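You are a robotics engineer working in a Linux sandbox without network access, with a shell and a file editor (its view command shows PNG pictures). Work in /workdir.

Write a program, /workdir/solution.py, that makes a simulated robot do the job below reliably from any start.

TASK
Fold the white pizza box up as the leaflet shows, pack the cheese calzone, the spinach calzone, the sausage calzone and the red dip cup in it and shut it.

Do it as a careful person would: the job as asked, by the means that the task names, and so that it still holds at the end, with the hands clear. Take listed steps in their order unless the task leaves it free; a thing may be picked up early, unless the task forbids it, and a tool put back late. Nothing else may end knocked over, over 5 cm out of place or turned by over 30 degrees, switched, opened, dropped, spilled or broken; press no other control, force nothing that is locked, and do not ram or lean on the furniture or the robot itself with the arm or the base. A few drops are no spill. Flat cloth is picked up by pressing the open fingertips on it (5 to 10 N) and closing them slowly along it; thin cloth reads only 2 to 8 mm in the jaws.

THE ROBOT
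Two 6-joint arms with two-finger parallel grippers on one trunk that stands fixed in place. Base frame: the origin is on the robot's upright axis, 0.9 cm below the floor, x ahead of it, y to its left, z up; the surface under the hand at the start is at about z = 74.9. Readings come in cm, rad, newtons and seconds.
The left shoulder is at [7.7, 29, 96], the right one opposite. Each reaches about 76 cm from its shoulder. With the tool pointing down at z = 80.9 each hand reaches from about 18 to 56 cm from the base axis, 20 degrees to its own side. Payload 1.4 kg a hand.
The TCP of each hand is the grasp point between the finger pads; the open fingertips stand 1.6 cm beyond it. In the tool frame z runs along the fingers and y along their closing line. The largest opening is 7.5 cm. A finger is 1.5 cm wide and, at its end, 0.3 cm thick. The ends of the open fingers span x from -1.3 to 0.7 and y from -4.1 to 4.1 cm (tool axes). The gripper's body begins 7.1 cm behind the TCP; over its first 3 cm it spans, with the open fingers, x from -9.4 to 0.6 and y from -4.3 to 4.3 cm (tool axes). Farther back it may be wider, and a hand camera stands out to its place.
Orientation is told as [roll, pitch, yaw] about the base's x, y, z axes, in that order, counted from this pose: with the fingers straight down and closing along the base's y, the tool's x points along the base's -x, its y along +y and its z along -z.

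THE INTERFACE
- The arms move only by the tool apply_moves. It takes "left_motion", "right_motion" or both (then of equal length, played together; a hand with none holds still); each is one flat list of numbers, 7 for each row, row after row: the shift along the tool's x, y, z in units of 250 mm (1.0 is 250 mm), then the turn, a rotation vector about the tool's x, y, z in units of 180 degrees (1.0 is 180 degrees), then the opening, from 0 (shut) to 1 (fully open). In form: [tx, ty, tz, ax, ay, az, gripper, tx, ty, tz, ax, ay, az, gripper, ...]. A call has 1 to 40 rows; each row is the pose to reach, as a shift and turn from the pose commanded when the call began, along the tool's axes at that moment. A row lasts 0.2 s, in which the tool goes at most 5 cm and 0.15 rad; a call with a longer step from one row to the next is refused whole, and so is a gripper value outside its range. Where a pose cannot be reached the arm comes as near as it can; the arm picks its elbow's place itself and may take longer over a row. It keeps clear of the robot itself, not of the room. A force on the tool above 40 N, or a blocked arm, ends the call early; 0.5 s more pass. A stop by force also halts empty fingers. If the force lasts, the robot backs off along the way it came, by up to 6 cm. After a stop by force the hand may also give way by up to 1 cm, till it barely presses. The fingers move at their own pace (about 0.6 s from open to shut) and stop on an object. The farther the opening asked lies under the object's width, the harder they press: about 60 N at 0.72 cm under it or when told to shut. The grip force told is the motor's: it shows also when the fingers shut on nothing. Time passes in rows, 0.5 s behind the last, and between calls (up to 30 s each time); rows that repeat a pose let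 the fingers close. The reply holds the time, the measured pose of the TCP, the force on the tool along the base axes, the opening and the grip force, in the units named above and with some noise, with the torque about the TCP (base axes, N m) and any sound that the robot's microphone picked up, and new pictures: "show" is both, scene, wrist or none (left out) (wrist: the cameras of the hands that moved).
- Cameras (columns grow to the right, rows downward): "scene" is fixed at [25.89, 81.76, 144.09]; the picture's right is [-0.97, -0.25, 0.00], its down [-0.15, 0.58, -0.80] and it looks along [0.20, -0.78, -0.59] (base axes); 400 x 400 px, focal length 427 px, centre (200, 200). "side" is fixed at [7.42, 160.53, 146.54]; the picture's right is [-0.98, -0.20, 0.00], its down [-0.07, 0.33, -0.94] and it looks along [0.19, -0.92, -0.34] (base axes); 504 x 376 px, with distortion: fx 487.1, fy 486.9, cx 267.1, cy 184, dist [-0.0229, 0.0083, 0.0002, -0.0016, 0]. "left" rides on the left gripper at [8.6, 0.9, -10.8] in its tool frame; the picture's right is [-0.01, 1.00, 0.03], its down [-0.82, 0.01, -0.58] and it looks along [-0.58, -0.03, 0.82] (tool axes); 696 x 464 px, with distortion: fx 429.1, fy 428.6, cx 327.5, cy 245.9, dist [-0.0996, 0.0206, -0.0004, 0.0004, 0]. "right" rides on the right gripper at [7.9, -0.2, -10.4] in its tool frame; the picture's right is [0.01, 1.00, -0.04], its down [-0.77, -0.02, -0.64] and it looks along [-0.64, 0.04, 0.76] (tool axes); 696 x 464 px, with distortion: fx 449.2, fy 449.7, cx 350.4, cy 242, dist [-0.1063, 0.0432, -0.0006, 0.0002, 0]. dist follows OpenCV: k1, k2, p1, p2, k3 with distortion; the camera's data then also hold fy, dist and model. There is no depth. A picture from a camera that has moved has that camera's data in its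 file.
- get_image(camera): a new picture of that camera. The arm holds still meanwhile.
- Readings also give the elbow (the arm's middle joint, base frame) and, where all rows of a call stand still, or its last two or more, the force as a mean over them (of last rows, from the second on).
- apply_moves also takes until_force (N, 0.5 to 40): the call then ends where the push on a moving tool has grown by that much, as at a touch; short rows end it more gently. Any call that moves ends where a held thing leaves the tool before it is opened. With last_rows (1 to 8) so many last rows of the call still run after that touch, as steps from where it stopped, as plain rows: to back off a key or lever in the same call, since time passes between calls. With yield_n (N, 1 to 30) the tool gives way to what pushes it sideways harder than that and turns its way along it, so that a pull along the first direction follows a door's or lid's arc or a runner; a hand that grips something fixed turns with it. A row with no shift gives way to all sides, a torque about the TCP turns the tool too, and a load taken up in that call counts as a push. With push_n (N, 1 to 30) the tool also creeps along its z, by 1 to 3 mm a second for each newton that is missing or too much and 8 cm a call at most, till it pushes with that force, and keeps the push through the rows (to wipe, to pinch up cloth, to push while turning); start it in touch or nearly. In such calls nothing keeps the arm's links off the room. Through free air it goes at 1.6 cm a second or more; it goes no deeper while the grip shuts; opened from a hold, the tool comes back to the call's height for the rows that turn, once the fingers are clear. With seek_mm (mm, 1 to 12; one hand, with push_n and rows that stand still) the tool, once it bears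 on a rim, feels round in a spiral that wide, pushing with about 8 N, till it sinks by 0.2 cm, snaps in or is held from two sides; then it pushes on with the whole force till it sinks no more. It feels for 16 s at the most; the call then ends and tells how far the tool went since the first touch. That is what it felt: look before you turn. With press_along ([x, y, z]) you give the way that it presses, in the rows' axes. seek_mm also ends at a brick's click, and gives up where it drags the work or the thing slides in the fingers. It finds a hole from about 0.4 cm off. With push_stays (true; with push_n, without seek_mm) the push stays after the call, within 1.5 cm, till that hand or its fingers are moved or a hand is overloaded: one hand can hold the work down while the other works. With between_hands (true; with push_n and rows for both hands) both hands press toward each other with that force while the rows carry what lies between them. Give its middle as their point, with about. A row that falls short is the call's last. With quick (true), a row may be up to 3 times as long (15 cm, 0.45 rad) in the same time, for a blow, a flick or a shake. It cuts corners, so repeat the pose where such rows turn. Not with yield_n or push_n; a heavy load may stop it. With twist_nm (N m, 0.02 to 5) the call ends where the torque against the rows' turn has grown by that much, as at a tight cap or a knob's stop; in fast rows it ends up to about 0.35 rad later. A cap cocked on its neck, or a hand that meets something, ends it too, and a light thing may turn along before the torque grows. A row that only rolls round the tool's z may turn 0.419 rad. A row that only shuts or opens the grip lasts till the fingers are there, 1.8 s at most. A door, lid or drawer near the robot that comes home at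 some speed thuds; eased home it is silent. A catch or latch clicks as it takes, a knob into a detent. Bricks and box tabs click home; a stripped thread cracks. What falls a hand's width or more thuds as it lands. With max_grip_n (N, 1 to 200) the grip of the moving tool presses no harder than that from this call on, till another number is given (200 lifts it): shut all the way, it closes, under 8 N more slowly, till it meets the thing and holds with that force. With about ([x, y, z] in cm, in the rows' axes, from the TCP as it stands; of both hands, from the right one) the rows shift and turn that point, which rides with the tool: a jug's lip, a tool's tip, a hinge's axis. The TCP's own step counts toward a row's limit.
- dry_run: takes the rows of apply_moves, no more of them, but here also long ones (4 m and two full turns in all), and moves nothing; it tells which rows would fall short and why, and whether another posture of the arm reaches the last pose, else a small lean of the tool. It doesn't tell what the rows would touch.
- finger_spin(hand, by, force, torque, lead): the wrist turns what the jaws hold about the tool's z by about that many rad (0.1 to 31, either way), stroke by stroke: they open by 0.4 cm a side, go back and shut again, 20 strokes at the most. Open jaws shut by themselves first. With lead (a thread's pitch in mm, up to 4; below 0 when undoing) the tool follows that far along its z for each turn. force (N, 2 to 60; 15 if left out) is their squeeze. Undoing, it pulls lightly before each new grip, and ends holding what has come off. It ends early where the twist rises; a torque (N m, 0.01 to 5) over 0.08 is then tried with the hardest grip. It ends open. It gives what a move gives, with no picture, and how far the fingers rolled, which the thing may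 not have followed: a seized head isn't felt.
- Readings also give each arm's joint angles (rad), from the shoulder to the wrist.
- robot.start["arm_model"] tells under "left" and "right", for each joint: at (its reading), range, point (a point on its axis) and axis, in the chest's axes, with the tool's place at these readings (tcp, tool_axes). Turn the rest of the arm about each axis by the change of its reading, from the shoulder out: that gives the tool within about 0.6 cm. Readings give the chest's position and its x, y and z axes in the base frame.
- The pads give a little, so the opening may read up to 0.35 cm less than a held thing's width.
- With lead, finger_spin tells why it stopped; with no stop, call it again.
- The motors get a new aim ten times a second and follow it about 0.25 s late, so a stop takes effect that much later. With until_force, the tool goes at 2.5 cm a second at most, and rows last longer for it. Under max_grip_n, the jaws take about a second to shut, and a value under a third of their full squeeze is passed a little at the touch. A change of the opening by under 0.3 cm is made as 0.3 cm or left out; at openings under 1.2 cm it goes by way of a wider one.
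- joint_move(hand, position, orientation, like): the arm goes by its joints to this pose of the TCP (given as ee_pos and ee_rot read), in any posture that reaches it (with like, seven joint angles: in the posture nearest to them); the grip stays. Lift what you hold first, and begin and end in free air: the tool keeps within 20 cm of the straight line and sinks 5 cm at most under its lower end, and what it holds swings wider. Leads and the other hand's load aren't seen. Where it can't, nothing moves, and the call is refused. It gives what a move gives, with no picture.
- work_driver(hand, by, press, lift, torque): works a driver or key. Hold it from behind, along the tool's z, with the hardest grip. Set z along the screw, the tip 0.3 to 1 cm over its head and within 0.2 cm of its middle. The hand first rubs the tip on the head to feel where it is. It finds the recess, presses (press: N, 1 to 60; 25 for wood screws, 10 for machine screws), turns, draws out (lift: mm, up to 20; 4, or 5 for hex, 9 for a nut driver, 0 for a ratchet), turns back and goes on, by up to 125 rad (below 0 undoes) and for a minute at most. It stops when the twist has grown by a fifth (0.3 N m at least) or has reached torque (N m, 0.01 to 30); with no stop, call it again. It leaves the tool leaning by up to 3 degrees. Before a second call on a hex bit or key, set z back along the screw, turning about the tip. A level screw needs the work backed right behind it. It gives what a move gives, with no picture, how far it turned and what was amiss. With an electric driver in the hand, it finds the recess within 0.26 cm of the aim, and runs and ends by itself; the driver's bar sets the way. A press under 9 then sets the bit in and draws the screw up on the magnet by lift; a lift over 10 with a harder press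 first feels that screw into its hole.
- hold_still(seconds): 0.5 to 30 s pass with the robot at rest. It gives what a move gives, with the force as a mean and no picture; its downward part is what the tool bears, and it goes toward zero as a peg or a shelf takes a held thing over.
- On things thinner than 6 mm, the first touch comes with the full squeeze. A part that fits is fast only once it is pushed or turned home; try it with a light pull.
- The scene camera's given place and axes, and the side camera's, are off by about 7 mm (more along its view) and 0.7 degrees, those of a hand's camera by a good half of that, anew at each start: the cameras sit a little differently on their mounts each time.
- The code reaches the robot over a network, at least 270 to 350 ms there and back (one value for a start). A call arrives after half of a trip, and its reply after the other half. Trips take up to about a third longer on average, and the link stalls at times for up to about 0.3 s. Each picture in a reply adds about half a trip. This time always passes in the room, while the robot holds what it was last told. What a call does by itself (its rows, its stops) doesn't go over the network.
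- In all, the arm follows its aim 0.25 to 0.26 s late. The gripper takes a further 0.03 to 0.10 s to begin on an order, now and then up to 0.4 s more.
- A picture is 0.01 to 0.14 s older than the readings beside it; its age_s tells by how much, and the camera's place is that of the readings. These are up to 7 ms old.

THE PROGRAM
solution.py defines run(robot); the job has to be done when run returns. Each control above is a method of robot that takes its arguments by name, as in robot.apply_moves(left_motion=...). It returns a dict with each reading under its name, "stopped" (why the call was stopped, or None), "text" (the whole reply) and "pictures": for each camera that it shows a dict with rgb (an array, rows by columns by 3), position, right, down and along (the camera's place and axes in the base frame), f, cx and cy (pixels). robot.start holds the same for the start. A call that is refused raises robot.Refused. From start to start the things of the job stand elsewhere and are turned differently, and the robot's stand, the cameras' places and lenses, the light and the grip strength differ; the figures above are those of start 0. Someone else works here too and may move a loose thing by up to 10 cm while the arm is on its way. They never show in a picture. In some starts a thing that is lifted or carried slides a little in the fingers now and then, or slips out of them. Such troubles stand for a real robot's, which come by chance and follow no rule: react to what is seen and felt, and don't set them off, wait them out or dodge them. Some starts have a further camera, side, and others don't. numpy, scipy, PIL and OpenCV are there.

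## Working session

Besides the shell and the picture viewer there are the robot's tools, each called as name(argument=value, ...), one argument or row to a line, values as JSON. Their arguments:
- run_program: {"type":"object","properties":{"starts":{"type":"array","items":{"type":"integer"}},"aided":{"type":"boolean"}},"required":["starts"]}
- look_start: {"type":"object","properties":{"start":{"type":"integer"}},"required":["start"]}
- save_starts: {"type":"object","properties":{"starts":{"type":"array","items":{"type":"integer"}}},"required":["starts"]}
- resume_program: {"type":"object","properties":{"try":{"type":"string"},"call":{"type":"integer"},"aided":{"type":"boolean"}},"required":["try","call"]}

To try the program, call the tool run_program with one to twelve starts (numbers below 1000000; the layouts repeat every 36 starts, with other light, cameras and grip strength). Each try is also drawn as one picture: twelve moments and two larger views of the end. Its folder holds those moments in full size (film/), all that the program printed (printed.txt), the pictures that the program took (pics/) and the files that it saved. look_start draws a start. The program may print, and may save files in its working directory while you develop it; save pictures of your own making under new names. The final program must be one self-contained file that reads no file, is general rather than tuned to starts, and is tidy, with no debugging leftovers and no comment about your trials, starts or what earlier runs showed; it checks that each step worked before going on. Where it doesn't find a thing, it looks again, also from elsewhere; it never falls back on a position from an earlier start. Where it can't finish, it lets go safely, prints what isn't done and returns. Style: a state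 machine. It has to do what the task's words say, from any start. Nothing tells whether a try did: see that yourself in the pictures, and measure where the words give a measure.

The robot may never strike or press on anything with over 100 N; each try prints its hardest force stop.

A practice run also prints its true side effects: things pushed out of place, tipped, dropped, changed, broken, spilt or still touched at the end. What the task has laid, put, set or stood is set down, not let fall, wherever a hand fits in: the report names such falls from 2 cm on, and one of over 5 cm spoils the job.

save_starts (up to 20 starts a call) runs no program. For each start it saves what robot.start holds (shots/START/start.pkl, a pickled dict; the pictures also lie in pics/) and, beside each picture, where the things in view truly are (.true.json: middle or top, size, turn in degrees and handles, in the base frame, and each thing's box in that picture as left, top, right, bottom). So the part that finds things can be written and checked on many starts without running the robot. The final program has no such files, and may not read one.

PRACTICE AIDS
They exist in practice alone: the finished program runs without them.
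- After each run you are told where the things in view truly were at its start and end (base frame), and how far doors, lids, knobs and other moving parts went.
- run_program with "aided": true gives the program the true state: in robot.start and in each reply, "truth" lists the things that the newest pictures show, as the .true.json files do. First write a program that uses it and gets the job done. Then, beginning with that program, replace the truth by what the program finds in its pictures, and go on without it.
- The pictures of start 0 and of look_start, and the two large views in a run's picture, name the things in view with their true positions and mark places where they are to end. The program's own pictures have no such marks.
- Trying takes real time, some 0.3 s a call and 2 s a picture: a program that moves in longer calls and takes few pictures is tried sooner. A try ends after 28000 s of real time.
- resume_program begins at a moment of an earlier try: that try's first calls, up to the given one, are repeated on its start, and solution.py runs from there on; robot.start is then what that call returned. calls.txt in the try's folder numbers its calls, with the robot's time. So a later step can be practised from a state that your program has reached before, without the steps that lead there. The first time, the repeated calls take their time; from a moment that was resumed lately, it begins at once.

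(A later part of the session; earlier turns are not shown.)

View /workdir/runs/068_start25/film.png

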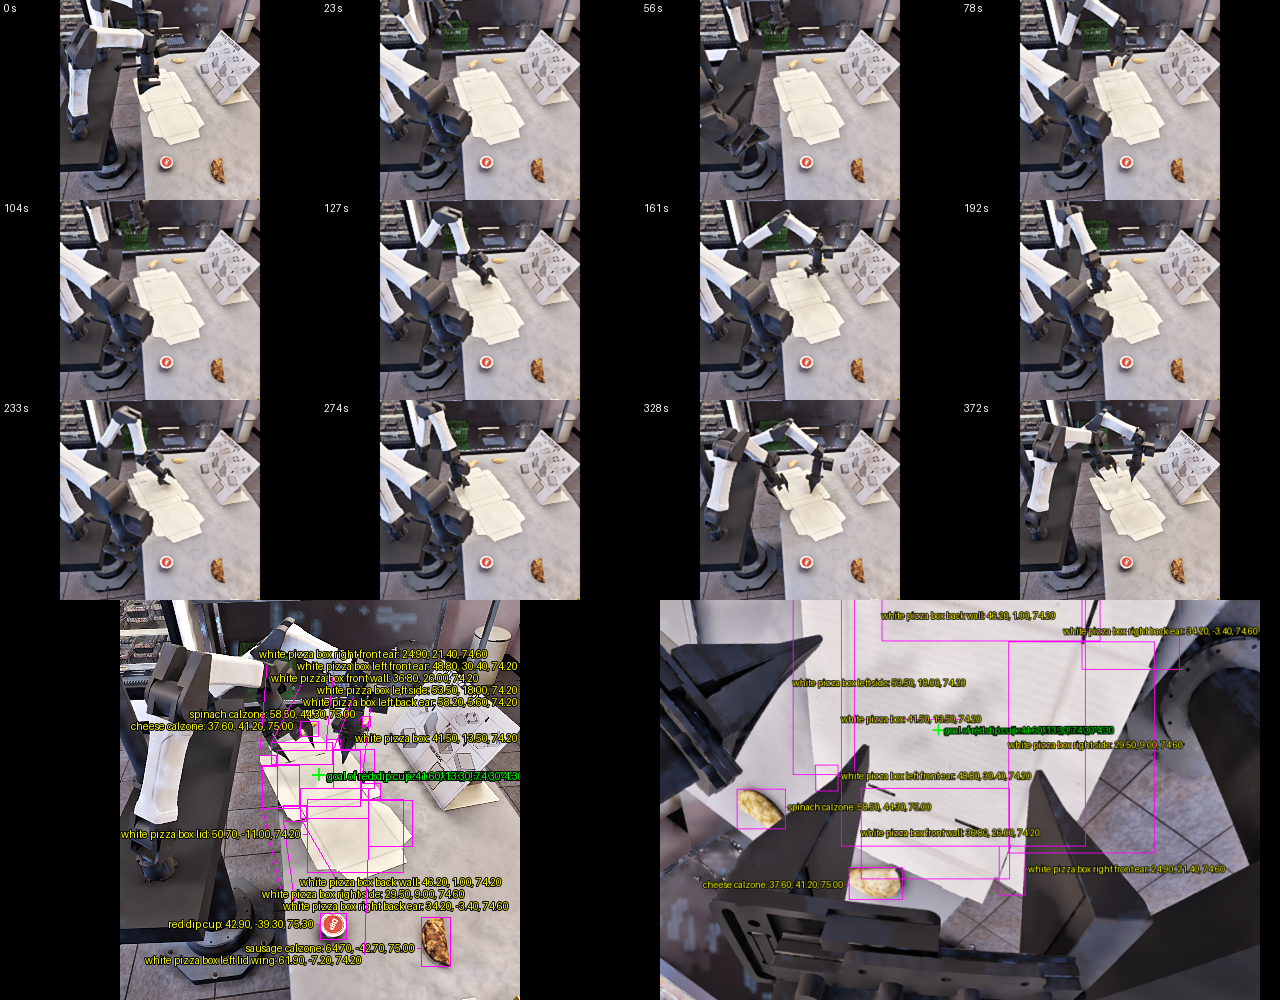

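```bash
cd /workdir && for r in 064 065 066 067; do for d in runs/$r*; do echo "== $d"; cut -c1-200 $d/printed.txt | head -8; done; done | head -90; python3 tools/lg.py 068_start18 19 54 side-
```

```text
== runs/064_start37
l [0.  0.3 0.2] r [ 0.  -0.3 -0.9] dump 19
[29] pinch side+ r (-20, 1, 3, 36) 0.4 i[-1.7  2.8 -0. ] w5.13 g3 o-0.2 4.68 peak 0.1 1 side+=0 | 45.3 10.9 159.0 
[40] pinch inner l (0, 1, 0, 36) 0.5 i[-1.6 -0.2  0.2] w5.04 g4 o-0.1 4.8 peak 25.4 14 inner=6 | 45.2 10.5 159.0 
[51] pinch wing+ r (0, 1, -4, 46) 0.2 i[-2.6 23.5  0.1] w4.23 g7 o-0.5 4.14 peak 46.1 17 wing+=20 | 45.6 10.6 160.0 
[61] pinch flap r (0, -1, 0, 36) 0.4 i[-2.6 -0.1  0.1] w4.32 g8 o-0.5 4.08 peak 35.8 11 flap=10 | 45.9 11.2 160.0 
calls 61 cpu 6.7
== runs/064_start38
l [-0.1  0.2 -0.2] r [ 0.3  0.2 -0.4] dump 17
[28] pinch side+ r (-20, 1, 3, 36) 0.3 i[-1.7  3.  -0.2] w5.1 g2 o-0.4 4.62 peak 1.3 2 side+=2 | 50.0 4.3 162.0 
[40] pinch inner l (-10, 1, 2.5, 36) 0.4 i[-1.8  2.4  0.2] w5.07 g3 o-0.1 4.62 peak 3.4 1 inner=3 | 49.9 3.7 162.0 
  look 51 right -15 0.38 [-0.66  0.47  0.03]
[51] pinch wing+ r (0, 1, 0, 36) 0.4 i[-2.6 27.5 -0.1] w4.08 g0 o-0.2 3.71 peak 1.1 35 wing+=1 | 43.3 5.7 172.0 
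  look 52 scene -14 0.34 [-0.2   0.13  0.07]
  look 52 right -27 0.24 [1.31 0.85 0.13]
  look 61 right -24 0.26 [1.07 0.46 0.06]
== runs/064_start40
l [ 0.2  0.6 -0.6] r [-0.6 -0.   0.6] dump 18
[27] pinch side+ l (20, -1, 0, 36) 0.4 i[-1.6  0.2  0.2] w5.1 g4 o-0.1 4.62 peak 0.1 -0 side+=0 | 48.0 12.9 -167.0 
[37] pinch inner l (0, 1, 0, 36) 0.5 i[-1.7 -0.2  0.4] w5.03 g5 o-0.1 4.78 peak 28.4 7 inner=8 | 48.0 12.9 -167.0 
wing+ no pinch
[47] pinch flap r (10, -1, -4, 36) 0.3 i[-2.4 -4.1 -0.1] w4.28 g4 o-0.4 4.04 peak 37.1 15 flap=12 | 47.9 13.8 -167.0 
calls 47 cpu 6.4
== runs/064_start42
l [-0.1  0.2 -0.1] r [ 0.4 -0.2 -0.5] dump 17
[28] pinch side+ r (0, 1, 0, 36) 0.5 i[-1.8  0.1  0.2] w5.05 g3 o-0.3 4.9 peak 34.7 15 side+=10 | 43.8 -11.0 155.0 
[41] pinch inner l (-20, 1, 0, 46) 0.4 i[-2.   0.2  0.5] w4.97 g0 o-0.6 4.75 peak 39.0 18 inner=14 | 43.5 -11.5 155.0 
wing+ no pinch
[52] pinch flap r (0, -1, 4, 46) 0.3 i[-2.6  4.1  0.1] w4.25 g4 o-0.7 3.95 peak 46.7 20 flap=20 | 43.7 -10.9 156.0 
calls 52 cpu 4.4
== runs/064_start43
l [0.1 0.2 0. ] r [-0.8  0.  -0. ] dump 20
[29] pinch side+ r (-10, 1, 6, 36) 0.4 i[-1.6  5.9  0.1] w5.04 g3 o-0.1 4.68 peak 0.0 1 side+=0 | 44.8 5.6 164.0 
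[42] pinch inner l (0, 1, 0, 36) 0.5 i[-1.6 -0.3  0.3] w4.99 g3 o0.0 4.81 peak 26.4 6 inner=7 | 44.7 5.6 164.0 
[53] pinch wing+ r (0, 1, 0, 36) 0.4 i[-2.6 27.4 -0. ] w4.21 g6 o-0.7 3.77 peak -0.0 -0 wing+=-0 | 44.8 5.7 166.0 
[63] pinch flap r (0, -1, 0, 36) 0.4 i[-2.6 -0.1  0.2] w4.26 g6 o-0.5 4.08 peak 37.9 16 flap=14 | 45.0 6.3 166.0 
calls 63 cpu 5.9
== runs/064_start46
l [-0.   0.   0.6] r [-0.3 -0.3 -0.1] dump 19
[29] pinch side+ l (-10, 1, 0, 36) 0.5 i[-1.6  0.   0.1] w5.12 g4 o0.0 4.68 peak 5.3 6 side+=5 | 42.5 15.8 144.0 
[40] pinch inner l (0, 1, 0, 46) 0.5 i[-2.   0.3  0.5] w5.07 g5 o-0.4 4.76 peak 34.9 10 inner=12 | 42.0 15.1 144.0 
wing+ no pinch
flap no pinch
calls 40 cpu 5.1
== runs/064_start50
l [-0.3  0.2  0.1] r [ 0.8 -0.4  0. ] dump 19
side+ no pinch
inner no pinch
[28] pinch wing+ r (30, -1, 0, 36) 0.1 i[-2.4 27.4  0. ] w4.09 g14 o-0.5 3.81 peak 0.0 -0 wing+=0 | 31.0 7.2 -140.0 
[37] pinch flap r (10, -1, -4, 36) 0.3 i[-2.7 -3.8 -0. ] w4.2 g0 o-0.8 3.84 peak 3.0 14 flap=4 | 30.4 8.1 -140.0 
calls 37 cpu 5.6
== runs/064_start57
l [ 0.3  0.4 -0.1] r [ 0.5  0.5 -0.2] dump 18
[28] pinch side+ r (-20, 1, 3, 36) 0.4 i[-1.8  3.   0. ] w4.98 g1 o-0.5 4.64 peak 0.0 1 side+=0 | 50.5 4.4 152.0 
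[40] pinch inner l (-20, 1, 0, 46) 0.4 i[-1.8  0.   0.3] w4.94 g1 o-0.2 4.56 peak 0.2 -0 inner=0 | 50.1 4.0 153.0 
[51] pinch wing+ r (0, 1, 0, 36) 0.4 i[-2.8 27.5 -0. ] w4.14 g1 o-1.2 3.76 peak 0.0 -1 wing+=0 | 50.6 3.9 154.0 
[61] pinch flap r (0, -1, 0, 36) 0.4 i[-2.5 -0.2  0.2] w4.29 g8 o-0.5 4.1 peak 36.6 17 flap=13 | 50.9 4.4 154.0 
calls 61 cpu 6.0
== runs/064_start63
l [ 0.1 -0.5 -0.6] r [-0.3 -0.3 -0.2] dump 18
[30] pinch side- l (10, -1, 0, 36) 0.5 i[-1.8 -0.   0.2] w5.12 g3 o-0.3 4.84 peak 34.8 14 side-=11 | 46.7 3.4 34.0 
[43] pinch inner r (20, -1, 0, 46) 0.4 i[-1.8 -0.1  0.2] w4.99 g2 o-0.2 4.77 peak 36.8 13 inner=13 | 46.3 3.8 34.0 
wing- no pinch
flap no pinch
calls 43 cpu 5.3
== runs/064_start65
l [-0.5  0.2  0.7] r [ 0.5  0.2 -0.9] dump 18
[28] pinch side+ r (-20, 1, 0, 36) 0.4 i[-1.7 -0.  -0.1] w5.07 g3 o0.0 4.73 peak -0.0 1 side+=0 | 45.8 0.9 173.0 
[38] pinch inner l (-10, 1, 0, 46) 0.5 i[-2.  -0.   0.2] w5.04 g4 o-0.2 4.55 peak 0.6 -0 inner=1 | 45.8 0.5 173.0 
[49] pinch wing+ r (0, 1, 0, 36) 0.4 i[-2.6 27.5  0.1] w4.21 g6 o-0.6 3.74 peak 0.0 -0 wing+=0 | 46.2 0.5 174.0 
[61] pinch flap r (0, -1, 0, 46) 0.4 i[-2.7  0.2  0.1] w4.24 g4 o-0.8 4.08 peak 45.7 21 flap=19 | 46.1 1.2 175.0 
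calls 61 cpu 6.1
== runs/064_start70
  look 3 left 26 0.54 [ 2.94 -1.77 -1.56]
  look 4 left 22 0.63 [-0.18 -0.75 -3.34]
  look 5 left -14 0.41 [0.19 0.56 0.92]
  look 6 left -23 0.27 [ 0.35 -0.02  0.05]
  look 7 left 6 0.41 [1.   0.92 0.24]
  look 8 left 6 0.52 [-1.18  1.16 -0.63]
  look 9 left 9 0.67 [-1.2  -0.71  0.2 ]
  look 11 left 5 0.53 [ 0.16 -0.49  0.23]
== runs/064_start71
l [ 0.3  0.  -0.4] Traceback (most recent call last):
  File "solution.py", line 1426, in run
    main(r)
  File "solution.py", line 1377, in main
    A.go(W.B @ opts[i][1][0], 7.5, show='wrist'); W.study(); shots += W.fresh
  File "solution.py", line 851, in go
    raise Fault(f"{self.name} arm: the pose is out of its range {end.round(2)}")
<run_path>.Fault: right arm: the pose is out of its range [ 0.63  1.18  0.38  1.63  0.01 -1.66]
19 r go<calibrate -2.8,-9.3,12.3 F 4,4,-1 w7.5 g0 box 0.0,0.0 -0  0 
20 r go<park 10.3,61.5,20.8 F -4,2,1 w7.5 g0 box 0.0,0.0 -0  0 
21 l go<approach -12.1,-0.3,6.6 F 8,-2,-1 w7.5 g0 box 0.0,0.0 -0  0 
22 l line<work -12.2,-0.9,1.8 F -1,1,2 w7.5 g0 box 0.0,0.0 -0  0 
23 l settle<work -12.1,-1.0,1.6 F 6,-1,1 w7.5 g0 box 0.0,0.0 -0  0 
24 l settle<work -12.1,-1.0,1.5 F 8,-2,1 w7.5 g0 box 0.0,0.0 -0  0 
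25 l settle<work -12.6,-0.9,1.8 F 7,-3,2 w7.5 g0 box 0.0,0.0 -0  0 
26 l line<work -12.5,-1.0,-0.2 F 1,1,4 w7.5 g0 box 0.0,0.0 -0  0 
27 l bear<work -12.5,-0.9,-0.3 F 0,2,7 w7.5 g0 box 0.0,0.0 -0  0 
28 l work<sides -12.6,-0.9,-0.3 F -7,4,12 w6.35 g7 box 0.0,0.0 -0  0 
29 l line<nudge -11.9,-0.8,-0.1 F -8,2,3 w6.21 g0 box 0.5,-0.1 -0  0 
30 l bear<work -11.9,-0.8,-0.4 F -4,2,12 w6.21 g0 box 0.5,-0.1 -0  0 
31 l through<work -10.0,-1.1,1.3 F 9,2,28 w4.83 g0 box 0.8,-0.1 -0  0 
32 l line<work -10.8,-1.0,3.6 F -3,1,-2 w7.5 g0 box 1.1,-0.1 1  0 
33 l line<work -13.0,-1.0,6.6 F 8,-2,0 w7.5 g0 box 1.2,-0.1 1  0 
34 l go<approach -12.2,-2.3,6.8 F -8,0,-2 w7.5 g0 box 0.0,0.0 0  0 
35 l line<work -12.5,-2.6,2.1 F 0,1,2 w7.5 g0 box 0.0,0.0 0  0 
36 l settle<work -12.6,-2.7,2.1 F 7,1,1 w7.5 g0 box 0.0,0.0 0  0 
37 l line<work -12.6,-2.7,0.3 F 0,1,2 w7.5 g0 box 0.0,0.0 0  0 
38 l bear<work -12.6,-2.8,0.1 F 1,1,6 w7.5 g0 box 0.0,0.0 0  0 
39 l work<sides -12.7,-2.8,0.1 F -6,-0,11 w6.23 g1 box -0.2,-0.1 0  0 
40 l line<nudge -12.3,-2.8,0.3 F -8,1,3 w6.21 g0 box 0.1,0.0 0  0 
41 l bear<work -12.3,-3.0,-0.1 F -4,2,12 w6.21 g1 box 0.1,0.0 0  0 
42 l through<work -10.8,-2.8,2.1 F 6,-3,25 w4.78 g0 box -0.7,-0.3 -2  1 
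43 l line<work -11.4,-2.8,4.1 F -2,-0,-3 w7.47 g0 box 0.0,-0.4 -1  1 
44 l line<work -12.9,-2.8,7.2 F 8,1,-0 w7.47 g0 box 0.0,-0.4 -1  1 
45 l go<approach -12.2,2.3,6.9 F 6,-3,0 w7.47 g0 box 0.0,0.0 -0  1 
46 l line<work -12.0,2.5,2.1 F -0,-1,2 w7.47 g0 box 0.0,0.0 -0  1 
47 l line<work -11.9,2.4,0.1 F 3,-1,2 w7.47 g0 box 0.0,0.0 -0  1 
48 l bear<work -11.9,2.4,-0.0 F -0,0,7 w7.47 g0 box 0.0,0.0 -0  1 
49 l work<sides -12.2,2.4,-0.1 F -7,3,10 w6.28 g1 box 0.0,0.0 -0  1 
50 l line<nudge -11.8,2.4,0.1 F -9,2,4 w6.28 g0 box 0.2,-0.1 -0  1 
51 l bear<work -11.9,2.4,-0.3 F -3,2,12 w6.28 g0 box 0.2,-0.1 -0  1 
52 l through<work -10.1,2.0,1.6 F 5,1,25 w4.81 g0 box 0.5,0.0 -0  0 
53 l line<work -10.9,1.9,3.6 F -3,1,-3 w7.5 g0 box 1.0,-0.1 1  0 
54 l line<work -12.5,2.4,6.8 F 9,-3,-1 w7.5 g0 box 1.0,-0.1 1  0 
```

```bash
cd /workdir && for r in 010 011 012 013 014 015 016 017 018 019 020 021 022; do for d in runs/$r*; do echo "== $d $(wc -l < $d/printed.txt)"; cut -c1-150 $d/printed.txt | tail -7; done; done
```

```text
== runs/010_start17 34
   4 [3.2 w5.91 g4 i[9.4  0.22] o[15.41  0.25]]
   8 [7.3 w5.64 g9 i[9.62 0.27] o[15.34  0.71]]
   14 [13.6 w5.61 g8 i[9.62 0.35] o[15.24  1.36]]
   22 [3.9 w3.81 g0 i[9.7  0.49] o[13.41  1.74]]
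  rest 3.9 [38.6, 5.0, 75.1] -165.0
[61] end box [38.6, 5.0, 75.1] -165.0 0 {'side+': 4}
calls 61 cpu 0.6
== runs/011_start0 117
  rest 0.0 [27.3, 17.2, 75.1] 168.0
   !! left stopped in row 10 (left hand): the force on the tool passed its limit at 60 N (the readings are from after the stop) (hand on the robot's b
   !! left None ["left hand out of reach, approached as far as the arm can: row 8 (row 8: the arm would meet the robot's body; short by 0.4 cm and 0.0
   !! left None ["left hand out of reach, approached as far as the arm can: row 1 (row 1: the arm would meet the robot's body; short by 2.6 cm and 0.0
  flat 0.0
[75] end box [26.9, 18.2, 75.1] 168.0 0 {}
calls 75 cpu 0.8
== runs/012_start17 3
left hand would fall short: row 1, 2, 3, 5 (row 1: the arm would meet the other arm; short by 13.5 cm and 0.017 rad; no clear posture reaches the last
{'stopped': None, 'left hand would fall short': 'row 1, 2, 3, 5 (row 1: the arm would meet the other arm; short by 13.5 cm and 0.017 rad; no clear pos
calls 15 cpu 0.1
== runs/013_start17 1
calls 256 cpu 2.8
== runs/014_start17 70
    ~~~~~^^^^^^
  File "solution.py", line 434, in vet
    if m < 0.02 or b < .8 or g < .3: raise RuntimeError(f'{s.name} margin {m:.2f} body {b:.1f} other {g:.1f} q {q.round(2)}')
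                                     ^^^^^^^^^^^^^^^^^^^^^^^^^^^^^^^^^^^^^^^^^^^^^^^^^^^^^^^^^^^^^^^^^^^^^^^^^^^^^^^^^^^^^^^^
RuntimeError: left margin 0.02 body 14.0 other 38.0 q [-0.45  0.97  1.15  1.52  0.83  0.9 ]

calls 53 cpu 0.6
== runs/015_start17 15
    A.line([hinge(c, -(W.B @ C)[:3, 1], top * DEG * (i + 1) / n) @ T0 for i in range(n)], turn=.15, push=(0, 0, -F), spot=spot)
  File "solution.py", line 543, in line
    return self.send(self.aims(Q, push, spot), **options)
  File "solution.py", line 528, in send
    raise Fault(f"{self.name} arm: " + (reply["stopped"] or reply["text"].split("out of reach")[1][:150]))
<run_path>.Fault: left arm: stopped in row 3 (left hand): the force on the tool passed its limit at 40 N (the readings are from after the stop); the c
calls 13 cpu 0.4
== runs/016_start17 30
  File "solution.py", line 543, in line
    return self.send(self.aims(Q, push, spot), **options)
  File "solution.py", line 528, in send
    raise Fault(f"{self.name} arm: " + (reply["stopped"] or reply["text"].split("out of reach")[1][:150]))
<run_path>.Fault: left arm: , approached as far as the arm can: row 1 (row 1: the arm would meet the robot's body; short by 1.9 cm and 0.017 rad)
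right_ee_pos: [26.77, -44.32, 97
calls 117 cpu 1.0
== runs/017_start17 21
    A,turn=grab(W,N,a,140,hands=['left'])
  File "solution.py", line 732, in grab
    A, k = W.choose(opts, w, hands)
  File "solution.py", line 672, in choose
    if best[1] is None: raise Fault('no way')
<run_path>.Fault: no way
calls 25 cpu 0.6
== runs/018_start17 14
    A.line([hinge(c, -H[:3, 1], roll * DEG * (i + 1) / n) @ T0 for i in range(n)], push=(0, 0, -F), spot=spot)
  File "solution.py", line 543, in line
    return self.send(self.aims(Q, push, spot), **options)
  File "solution.py", line 528, in send
    raise Fault(f"{self.name} arm: " + (reply["stopped"] or reply["text"].split("out of reach")[1][:150]))
<run_path>.Fault: left arm: stopped in row 3 (left hand): the force on the tool passed its limit at 40 N (the readings are from after the stop); the c
calls 12 cpu 0.4
== runs/019_start17 19
  ==> 110 0 peak 26.2 rest 26.2
  ==> 125 0 peak 26.2 rest 24.4
  ==> 140 0 peak 24.4 rest 22.4
  ==> 140 30 peak 22.4 rest 21.7
[55] folded side+ 44.8 6.8 75.1 -170.0 0 | side+=22
dump 55
calls 55 cpu 0.6
== runs/020_start0 26
look right 41 0.13 [-0.31 -0.02  0.36] [ 1.2 -1.4  0.2]
look right 36 0.08 [ 0.09  0.59 -0.93] [-10.6  -2.9  -1.6]
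wing- r (20, 1, 0) (14, 24, 0.8) [a0 w6.18 g0 f17 i-1.2,0.0 o-0.5] [a2 w3.03 g22 f16 i0.9,-0.2 o-0.3] [a6 w2.97 g17 f12 i1.2,-0.0 o0.1] [a0 w2.67 g0 f
look right 49 0.18 [-0.17 -0.29  0.77] [ 2.  -2.2  0.3]
look right 39 0.07 [ 1.78 -0.05  0.49] [ 3.4 20.8  0.1]
wing- r (20, 1, 3) (14, 16, 0.8) [a0 w6.18 g0 f18 i-1.3,0.0 o-0.5] [a0 w4.32 g12 f15 i-0.4,-0.2 o-0.5] [a6 w4.29 g12 f11 i-0.3,-0.2 o0.1] [a14 w4.29 g
calls 128 cpu 2.2
== runs/021_start0 10
    W.look(A, A.go(W.B @ opts[W.choose(opts, 7.5, [A.name])[1]][0], 7.5, show='wrist'))
  File "solution.py", line 666, in choose
    Q, room = s.arms[h].chain.ik(P); room = np.where(np.abs(np.diff(Q, axis=1)).max((1, 2)) < 2, room.min(1), -1)
    return umr_maximum(a, axis, None, out, keepdims, initial, where)
ValueError: zero-size array to reduction operation maximum which has no identity
calls 1 cpu 0.0
== runs/022_start0 20
look right 33 0.21 [-0.42 -0.15  0.17] [-0.4 -1.7  0.4]
look right 36 0.06 [-0.18  0.43 -1.72] [-13.5  -2.8  -1.9]
wing- r (20, 1, 0) (22, 16, 1.0) [a0 w6.45 g0 f24 i-1.3,-0.3 o-0.7] [a0 w5.31 g14 f23 i-1.4,-0.3 o-0.7] [a8 w5.31 g13 f20 i-1.4,-0.3 o-0.0] [a0 w3.18 
hook inner l (0, 1, 0) 0.9 11 [a0 f-1,5 o6.6,-0.1 d0.0] [a0 f13,8 o4.9,-0.1 d0.0] [a-0 f12,-2 o4.8,0.3 d0.0] [a0 f14,-2 o4.7,0.6 d0.0] rest 0.9
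   ## heard: thud
inner l (0, 1, 0) (22, 16, 1.0) [a1 w7.47 g0 f13 i0.2,0.1 o1.0] [a1 w3.45 g1 f8 i0.6,0.1 o0.5] [a1 w3.45 g0 f-2 i0.8,0.3 o1.5] rest 0.3
calls 135 cpu 3.1
```

```bash
cd /workdir && grep -n "def stroke" -A32 old/ops*.py old/e*.py | cut -c1-260 | head -90
```

```text
old/ops1.py:77:    def stroke(P, share=1, **kw):
old/ops1.py-78-        A.line([at(t, w) for t, w in P], push=(0, 0, -F), spot=tip(P[-1][1]) * [1, share, 1], width=[w for _, w in P], loose=True, **kw)
old/ops1.py-79-    rest = 0
old/ops1.py-80-    for n in range(5):
old/ops1.py-81-        w1 = D * np.cos(rest * DEG) + .14 * np.sin(rest * DEG) - .38
old/ops1.py-82-        if n: stroke([(0, D + .6), (0, w1 + .3), (0, w1)], .7)
old/ops1.py-83-        stroke([(t, w1 - .32 * (t > 5)) for t in np.arange(3, roll + 1, 3.5)]); st()
old/ops1.py-84-        if A.squeeze > 2 or n: rest = rest + 18
old/ops1.py-85-        stroke([(roll, D + .6)], hold=0); stroke([(t, D + .6) for t in np.linspace(roll, 0, 9)[1:]], .3); st()
old/ops1.py-86-        if rest > 30: break
old/ops1.py-87-    print(name, A.name[0], k, *out); out = []
old/ops1.py-88-    if rest < 30:
old/ops1.py-89-        lift_off(A); return False
old/ops1.py-90-    a0 = 35; L0 = D * np.sin(a0 * DEG) - .15; H = frame(H[:3, :3], c - H[:3, :3] @ (0, k[2] + mid, CARD / 2))
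old/ops1.py-91-    def scissor(a):
old/ops1.py-92-        wa = L0 / np.tan(a * DEG) + CARD
old/ops1.py-93-        return H @ shift(D * np.cos(a * DEG) - wa / 2 + .1, 0, 0) @ grip_pose(*k, 90, D * np.sin(a * DEG) - L0), wa
old/ops1.py-94-    last = a0; A.line([at(0, D + .6)] * 3, push=(0, 0, -3), hold=0); A.line([scissor(a0)[0]] * 2, push=(0, 0, -3), width=[D + .6, scissor(a0)[1]]); st()
old/ops1.py-95-    for to in (50, 68, 90):
old/ops1.py-96-        P = [scissor(a) for a in np.linspace(last, to, 6)[1:]]; last = to
old/ops1.py-97-        A.line([p[0] for p in P], width=[p[1] - .3 for p in P] if to < 90 else [P[0][1], 0], push=(0, 0, -4), loose=True); st()
old/ops1.py-98-    print('  scissor', *out); A.accept(); r = apply(inv(H) @ A.pose(), corner(A.pose(), 0)); H = H @ shift(r[0], 0, 0); r = r[2] - .1
old/ops1.py-99-    def turn(a, b, **kw): A.line([H @ grip_pose(*k, t, r) for t in np.linspace(a, b, int(abs(b - a) / 7) + 2)[1:]], turn=.15, **kw)
old/ops1.py-100-    if test: a = test(A, turn)
old/ops1.py-101-    else:
old/ops1.py-102-        turn(90, top); pk = ang(); a = top - 40; turn(top, a)
old/ops1.py-103-    A.jaws(3, 2, max_grip_n=200); A.line(H @ grip_pose(*k, a, D + 3), show='wrist'); W.say('folded ' + name + ('' if test else f' peak {pk}'))
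old/ops1.py-104-    return True
--
old/ops3.py:158:def stroke(W, A, name, a, b, pose, stiff):
old/ops3.py-159-    aims = []; C = W.at_B @ crease(name, W.ang)
old/ops3.py-160-    for x in np.linspace(a, b, int(abs(b - a) / 7) + 2)[1:]:
old/ops3.py-161-        T, spot = pose(x); P = C @ bent(x)
old/ops3.py-162-        aims += A.aims(A.chain.ik(A.err.read(W.at_B @ T)[None])[0], P[:3, 2] * stiff * max(0, x - 20) - P[:3, 0] * np.interp(x, (45, 80), (2.5, 0)) * (stiff > .01), spot)
old/ops3.py-163-    A.send(aims, loose=True)
old/ops3.py-164-    return f'{b:.0f}:{W.ang[name]:.0f}({apart(A.pose(), W.at_B @ T)[0]:.1f})'
old/ops3.py-165-
old/ops3.py-166-
old/ops3.py-167-def sweep(W, name, top, hold=5, hands=SIDE):
old/ops3.py-168-    v, A, k, Th = plan_sweep(W, name, top, hands); a0 = W.ang[name]; C = crease(name, W.ang)
old/ops3.py-169-    away(W, A); press(A.other, W.B @ Th, 13); B = W.at_B = W.B; pose = lambda a: hooked(name, C, k, a)
old/ops3.py-170-    T = B @ hooked(name, C, k, a0, 1.2)[0]
old/ops3.py-171-    W.look(A, A.go(shift(0, 0, 5) @ T, 7.5, show='wrist')); A.line(T, step=1); A.settle(.2)
old/ops3.py-172-    out = [stroke(W, A, name, a, b, pose, .03) for a, b in ((a0 - 6, max(50, a0)), (max(50, a0), 90), (90, top))]
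old/ops3.py-173-    A.settle(.15, keep=True); out.append(f'peak {W.ang[name]}')
old/ops3.py-174-    W.call('hold_still', seconds=hold); stroke(W, A, name, top, top * .5 - 5, pose, 0)
old/ops3.py-175-    A.line(shift(0, 0, 4) @ A.pose(), show='both'); lift_off(A.other, 7)
old/ops3.py-176-    print(f'[{W.robot.n}] sweep', name, A.name[0], k, Th[:2, 3].round(), round(v, 1), *out, 'rest', W.ang[name], 'moved', np.round(apart(B, W.B), 2))
old/ops3.py-177-
old/ops3.py-178-
old/ops3.py-179-def plan_ear(W, name, top, hands=SIDE):
old/ops3.py-180-    a0 = W.ang[name]; C = crease(name, W.ang); u = middle(name); D = depth_of(name)
old/ops3.py-181-    first, last = C[:3, 2], (C @ bent(top))[:3, 2]
old/ops3.py-182-    keys = [(t, R) for t, R in STANCES if overhang(R, last) < 1.0 and overhang(R, first) < 2.2]
old/ops3.py-183-    tips = [apply(C @ bent(a), (D - 1.7, u, -o)) + (0, 0, z) for a, o, z in ((a0, 2, 5), (a0, 2, 0), (45, .5, 0), (90, .5, 0), (top, .5, 0), (70, .5, 5))]
old/ops3.py-184-    opts = [(t * .004 + .2 * overhang(R, last) + .03 * sum(overhang(R, (C @ bent(a))[:3, 2]) for a in (0, 50, 100)), [placed(R, p) for p in tips]) for t, R in keys]
old/ops3.py-185-    on = [(x, y) for x in (-6, 0, 6) for y in (-8, 0, 8, 18, 26) if np.hypot(*((x, y) - tips[4][:2])) > 7]
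old/ops3.py-186-    v, A, i, Th = pair(W, opts, 0, family(PANELS[name][0]), on, hands)
old/ops3.py-187-    return v, A, keys[i], Th
old/ops3.py-188-
old/ops3.py-189-
old/ops3.py-190-def ear(W, name, top, hold=5, hands=SIDE):
```

```bash
cd /workdir && grep -h "hook" runs/0[12]*/printed.txt | cut -c1-240 | head -12; grep -n "def hook" -A28 runs/022_start0/solution.py | cut -c1-240; for r in runs/066* runs/067*; do echo == $r; cut -c1-200 $r/printed.txt | grep -v look; done; cat runs/010_start17/printed.txt | head -34 | cut -c1-100
```

```text
hook side+ l (30, -1, -3) 0.9 11 [a0 f1,11 o7.0,0.1 d0.0] [a0 f12,2 o5.0,0.2 d0.3] [a9 f7,-6 o4.8,1.2 d1.3] [a11 f7,-8 o4.9,1.7 d1.4] [a0 f2,-2 o-1.2,5.1 d1.4] rest 0.1
hook flap r (-30, -1, 3) 0.8 11 [a0 f-1,6 o5.5,0.6 d0.0] [a0 f12,-2 o3.9,0.6 d0.0] [a7 f12,-4 o3.9,1.2 d0.3] [a10 f11,-3 o3.9,1.4 d0.4] [a14 f11,-4 o3.8,1.8 d0.5] [a23 f12,-2 o3.6,2.4 d0.8] rest 5.7
hook inner l (0, 1, 0) 0.9 11 [a0 f-1,5 o6.6,-0.1 d0.0] [a0 f13,8 o4.9,-0.1 d0.0] [a-0 f12,-2 o4.8,0.3 d0.0] [a0 f14,-2 o4.7,0.6 d0.0] rest 0.9
740:def hook(W, name, P=11, top=50, lean=5, Fh=20):
741-    C = crease(name, W.ang); D = depth_of(name) - (.28 if name == 'inner' else 0); w = 7.5; mid = (27.5 if 'wing' in name else 0) * np.sign(C[1, 1])
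742-    def pose(fore, flip, u, x, z):
743-        R = rot((0, lean * DEG, 0)) @ upright(fore, flip); spot = corner(R, np.sign(R[0, 1]) * (w / 2 + .1))
744-        return frame(R, (x, u + mid, z) - R @ spot), spot
745-    arc = lambda a: (D * np.cos(a * DEG), D * np.sin(a * DEG) - CARD / 2)
746-    opts = {k: [C @ pose(*k, *p)[0] for p in ((D + 1, 6), (D + 1, 0), arc(top))] for k in itertools.product(range(-30, 31, 10), (1, -1), (0,) if name == 'inner' else (0, -3, 3))}
747-    best = (0,)
748-    for hand in SIDE:
749-        try: A, k = W.choose(opts, 7.5, [hand])
750-        except Fault: continue
751-        spots = [apply(C, (-d, k[2] + mid + e, 0))[:2] for d in ((15, 18) if name != 'inner' else (15, 18, 21, 24)) for e in (0,)]
752-        v, Th = holder_for(W, A, W.B @ np.array(opts[k]), 7.5, spots)
753-        if v > best[0]: best = (v, A, k, Th)
754-    if not best[0]: raise Fault('no holder')
755-    v, A, k, Th = best; spot = pose(*k, 0, 0)[1]
756-    for a in W.arms.values():
757-        if a.q[0] * SIDE[a.name] < 0.2: W.park(a)
758-    press(A.other, Th, Fh); b0 = W.B[:3, 3].copy()
759-    W.look(A, A.go(W.B @ C @ pose(*k, D - 2, 6)[0], 7.5, max_grip_n=200, show='wrist'))
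760-    H = W.B @ C; at = lambda x, z: H @ pose(*k, x, z)[0]
761-    A.line(at(D + 1, 2.5)); A.settle(); W.look(A)
762-    def st():
763-        o = apply(inv(W.B @ C) @ A.pose(), spot); a = W.ang[name] + (W.ang['rim'] if name == 'inner' else 0); f = H[:3, :3].T @ A.force
764-        return f'[a{a:.0f} f{f[0]:.0f},{f[2]:.0f} o{o[0]:.1f},{o[2]:.1f} d{np.linalg.norm(W.B[:3,3]-b0):.1f}]'
765-    A.line([at(D + 1, .8), at(D + 1, -.5)], step=.8); z0 = apply(inv(H) @ A.pose(), spot)[2] + CARD / 2; out = [st()]
766-    A.line(at(D, z0 - CARD / 2), step=.4, push=H[:3, :3] @ (-P, 0, -4), spot=spot, hold=2); out.append(st())
767-    x0 = apply(inv(H) @ A.pose(), spot)[0] - D; last = 0
768-    for to in (8, 17, 30, top):
== runs/066_start43
68 side+ r (-10, 1, 6, 36) 
 a: 0.69g2a0.4 0.69g2a0.1[l2.3 i-0.8 f1] 0.45g8a0.5 0.09g6a1.0 | 0.09g7a2.7 0.09g7a4.0[l-1.2 i-0.4 f3] 0.09g6a7.5 -0.07g0a0.0[l-11.6 i-0.3 f4] 
 b: 0.63g1a0.1 0.61g0a0.0[l2.5 i-0.6 f-2] 0.37g3a0.0 0.04g4a0.0 | 0.04g3a0.5 0.04g3a2.5[l-0.0 i-0.2 f2] 0.04g2a5.5 -0.07g0a0.2[l-9.8 i-0.1 f2] 
 c: 0.63g1a0.2 0.63g0a0.1[l3.1 i-0.7 f4] 0.35g6a0.2 0.09g8a0.2 | 0.06g7a0.9 0.06g6a2.7[l0.5 i-0.2 f10] 0.06g5a6.3 -0.12g0a0.1[l-6.7 i-2.5 f7] 
 d: 0.71g3a0.4 0.71g3a0.0[l1.5 i-0.7 f7] 0.63g21a0.0 -0.07g0a0.0 | -0.07g0a0.0 -0.07g0a0.0[l-0.9 i0.1 f11] -0.09g0a0.0 -0.12g0a0.0[l-10.9 i-1.6 f9]
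129 inner l (0, 1, 2.5, 36) 
 a: 0.63g3a0.1 0.63g3a0.1[l2.3 i-0.7 f-0] 0.40g9a0.3 0.14g8a0.5 | 0.14g8a1.4 0.14g8a3.2[l-0.3 i-0.3 f-0] 0.14g7a6.4 0.14g6a13.6[l-10.2 i-0.7 f-0] 
 b: 0.58g0a0.1 0.58g0a0.1[l2.5 i-0.7 f-1] 0.50g11a0.2 0.29g20a0.2 | 0.14g12a0.8 0.14g12a3.8[l-0.9 i-0.3 f0] 0.14g12a6.4 0.11g11a13.4[l-9.8 i-0.7 f0] 
 c: 0.61g2a0.2 0.61g2a0.2 0.53g13a0.2 0.16g12a0.4 | 0.16g12a0.9 0.16g12a3.1 0.16g11a6.5 0.14g10a12.4[l-8.4 i-2.2 f5] 
 d: 0.68g4a0.5 0.66g4a0.3 0.63g21a0.3 -0.12g0a0.6 | -0.12g0a1.5 -0.12g0a3.3 -0.17g0a1.1 -0.20g0a1.1
calls 129 cpu 6.0
== runs/066_start57
65 side+ r (-20, 1, 3, 36) 
 a: 0.61g2a0.0 0.61g2a0.0[l2.5 i-0.6 f1] 0.42g7a0.0 0.15g8a0.0 | 0.15g7a0.8 0.11g7a3.0[l-0.1 i-0.2 f4] 0.11g7a5.9 -0.04g0a0.0[l-10.7 i-0.2 f4] 
 b: 0.65g1a0.0 0.65g0a0.0[l2.5 i-0.6 f-2] 0.30g4a0.0 0.11g6a0.0 | 0.11g7a0.3 0.11g7a2.0[l0.5 i-0.1 f2] 0.11g6a5.2 0.11g5a11.4[l-8.9 i-0.2 f3] 
 c: 0.53g0a0.0 0.53g1a0.0[l3.0 i-0.5 f4] 0.34g6a0.0 0.04g6a0.0 | 0.04g6a0.1 0.04g5a1.7[l1.1 i-0.1 f9] 0.00g3a2.6 0.00g2a8.0[l-5.6 i-2.7 f9] 
 d: 0.61g2a0.4 0.61g2a0.0[l2.5 i-0.6 f5] 0.53g11a0.0 0.04g7a0.2 | 0.04g6a0.3 0.04g6a1.8[l1.1 i-0.1 f10] -0.04g3a2.5 -0.04g2a8.2[l-5.2 i-0.1 f9]
129 inner l (-30, 1, 0, 46) 
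 a: 0.54g1a0.0 0.54g0a0.0[l3.1 i-0.8 f-1] 0.35g5a0.1 0.05g5a0.1 | 0.05g5a1.0 0.01g5a2.9[l0.5 i-0.3 f2] 0.01g5a5.8 0.01g4a13.1[l-9.5 i-0.7 f1] 
 b: 0.62g1a0.1 0.62g2a0.0[l2.5 i-0.8 f-1] 0.39g4a0.0 0.09g4a0.0 | 0.09g5a0.1 0.09g5a2.4[l1.0 i-0.4 f1] 0.09g5a5.2 0.09g4a11.8[l-9.0 i-0.6 f1] 
 c: 0.66g3a0.2 0.62g2a0.2[l3.2 i-0.9 f4] 0.39g10a0.2 0.09g10a0.2 | 0.09g10a0.3 0.09g10a2.7[l1.0 i-0.4 f8] 0.09g10a5.5 0.09g8a12.5[l-7.6 i-0.7 f8] 
 d: 0.66g3a0.6 0.66g3a0.3[l2.7 i-0.8 f8] 0.54g16a0.4 0.09g7a0.2 | 0.09g7a1.6 0.09g7a3.4[l0.1 i-0.4 f8] 0.09g7a6.8 0.05g7a12.2[l-7.8 i-2.9 f7]
calls 129 cpu 6.3
== runs/067_start37
46 side+ r (-20, 1, 3, 36) G:0/o0.2g0,0 H:0/o0.2g0,0 I:15/o0.2g0,9 J:16/o0.2g2,7
87 inner l (0, 1, 0, 36) G:17/o0.2g3,3 H:17/o-0.0g2,7 I:17/o0.1g1,4 J:17/o0.1g4,5
122 wing+ r (0, 1, -4, 46) G:0/o-0.2g4,0 H:18/o-0.1g4,9 I:17/o-0.0g4,6 J:19/o-0.1g5,7
155 flap r (0, -1, 0, 36) G:18/o-0.2g5,6 H:19/o-0.0g4,12 I:18/o0.1g4,3 J:19/o-0.0g6,7
calls 155 cpu 7.7
== runs/067_start43
52 side+ r (-10, 1, 6, 36) G:1/o0.1g0,0 H:16/o0.3g0,6 I:2/o0.4g0,0 J:1/o0.3g0,0
91 inner l (0, 1, 0, 36) G:17/o0.0g2,6 H:18/o0.2g1,9 I:16/o0.4g1,4 J:18/o0.2g0,6
128 wing+ r (0, 1, 0, 46) G:0/o-0.8g3,0 H:19/o-0.4g5,11 I:16/o-0.2g5,6 J:19/o-0.3g5,11
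164 flap r (0, -1, 0, 36) G:0/o-0.2g6,0 H:19/o-0.0g5,8 I:18/o-0.0g5,4 J:4/o-0.1g4,0
calls 164 cpu 6.8
== runs/067_start57
46 side+ r (-20, 1, 3, 36) G:0/o0.1g0,0 H:0/o0.3g0,0 I:1/o0.3g0,0 J:0/o0.3g0,0
86 inner l (-20, 1, 0, 36) G:1/o0.0g3,0 H:17/o0.1g0,8 I:1/o0.2g0,0 J:18/o0.0g1,4
122 wing+ r (0, 1, 0, 46) G:0/o-0.4g4,0 H:17/o-0.6g4,9 I:17/o-0.5g7,7 J:4/o-0.1g5,0
157 flap r (0, -1, 0, 36) G:1/o-0.2g4,0 H:19/o-0.0g5,12 I:18/o0.2g4,5 J:20/o0.1g5,5
calls 157 cpu 6.9
== runs/067_start65
52 side+ r (-20, 1, 0, 36) G:0/o-0.1g2,0 H:0/o0.6g6,0 I:0/o0.5g8,0 J:0/o0.9g5,0
92 inner l (-10, 1, 0, 46) G:17/o0.0g2,2 H:18/o0.3g2,7 I:18/o0.5g0,5 J:19/o0.4g2,7
127 wing+ r (0, -1, 0, 36) G:1/o-0.2g7,0 H:19/o0.3g6,10 I:4/o0.4g8,0 J:18/o0.5g10,8
167 flap r (0, -1, 0, 46) G:1/o-0.0g4,0 H:17/o-0.3g0,10 I:17/o-0.1g0,5 J:18/o-0.2g5,4
calls 167 cpu 7.0
mount left [-0.47336551 -0.44621098  0.53930043]
look left 146 0.12 [ 0.07 -0.32 -0.16] [-0.3 -2.9 -2.4]
look left 233 0.15 [-0.12 -0.26  0.22] [ 0.3 -0.3 -0.1]
look left 112 0.27 [-0.03 -0.5  -0.25] [-0.6  0.   0.4]
(3, 10, 4, 0.03) down [0.0 w6.90 g0 i[9.14 0.21] o[16.13 -0.17]]
  shut [0.0 w5.79 g3 i[9.62 0.14] o[15.51 -0.16]] [43.7, 6.2, 75.1] -168.0
   4 [3.0 w5.79 g3 i[9.58 0.2 ] o[15.47  0.21]]
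   8 [0.8 w4.23 g0 i[9.77 0.27] o[14.09  0.58]]
   14 [0.8 w1.56 g0 i[10.2   0.39] o[11.84  0.66]]
   22 [0.8 w0.00 g40 i[10.13  0.53] o[10.23  0.56]]
  rest 0.8 [42.4, 5.8, 75.1] -167.0
(5, 10, 8, 0.03) down [-0.0 w6.84 g0 i[9.16 0.41] o[16.08 -0.19]]
  shut [-0.0 w4.50 g8 i[10.57  0.15] o[15.16 -0.15]] [42.1, 5.8, 75.1] -167.0
   4 [3.0 w4.50 g8 i[10.69  0.22] o[15.29  0.22]]
   8 [6.5 w4.50 g8 i[10.66  0.32] o[15.25  0.6 ]]
   14 [-0.0 w3.09 g0 i[10.9   0.36] o[14.04  0.91]]
   22 [-0.0 w0.00 g42 i[11.16  0.49] o[11.25  0.51]]
  rest 0.0 [41.6, 5.6, 75.1] -167.0
(3, 15, 2, 0.03) down [-0.0 w6.84 g0 i[9.25 0.16] o[16.18 -0.14]]
  shut [0.0 w6.57 g2 i[9.36 0.14] o[16.03 -0.14]] [41.5, 5.6, 75.1] -167.0
   4 [0.0 w5.25 g0 i[9.34 0.21] o[14.69  0.25]]
   8 [0.0 w2.37 g0 i[9.55 0.26] o[12.01  0.44]]
   14 [0.1 w0.06 g0 i[9.57 0.37] o[9.73 0.4 ]]
   22 [0.1 w0.06 g0 i[9.51 0.52] o[9.66 0.57]]
  rest 0.1 [39.5, 5.2, 75.1] -165.0
(3, 15, 6, 0.1) down [-0.0 w6.90 g0 i[9.2  0.16] o[16.2  -0.15]]
  shut [0.0 w5.91 g4 i[9.45 0.14] o[15.46 -0.15]] [39.2, 5.2, 75.1] -165.0
   4 [3.2 w5.91 g4 i[9.4  0.22] o[15.41  0.25]]
   8 [7.3 w5.64 g9 i[9.62 0.27] o[15.34  0.71]]
   14 [13.6 w5.61 g8 i[9.62 0.35] o[15.24  1.36]]
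   22 [3.9 w3.81 g0 i[9.7  0.49] o[13.41  1.74]]
  rest 3.9 [38.6, 5.0, 75.1] -165.0
[61] end box [38.6, 5.0, 75.1] -165.0 0 {'side+': 4}
calls 61 cpu 0.6
```

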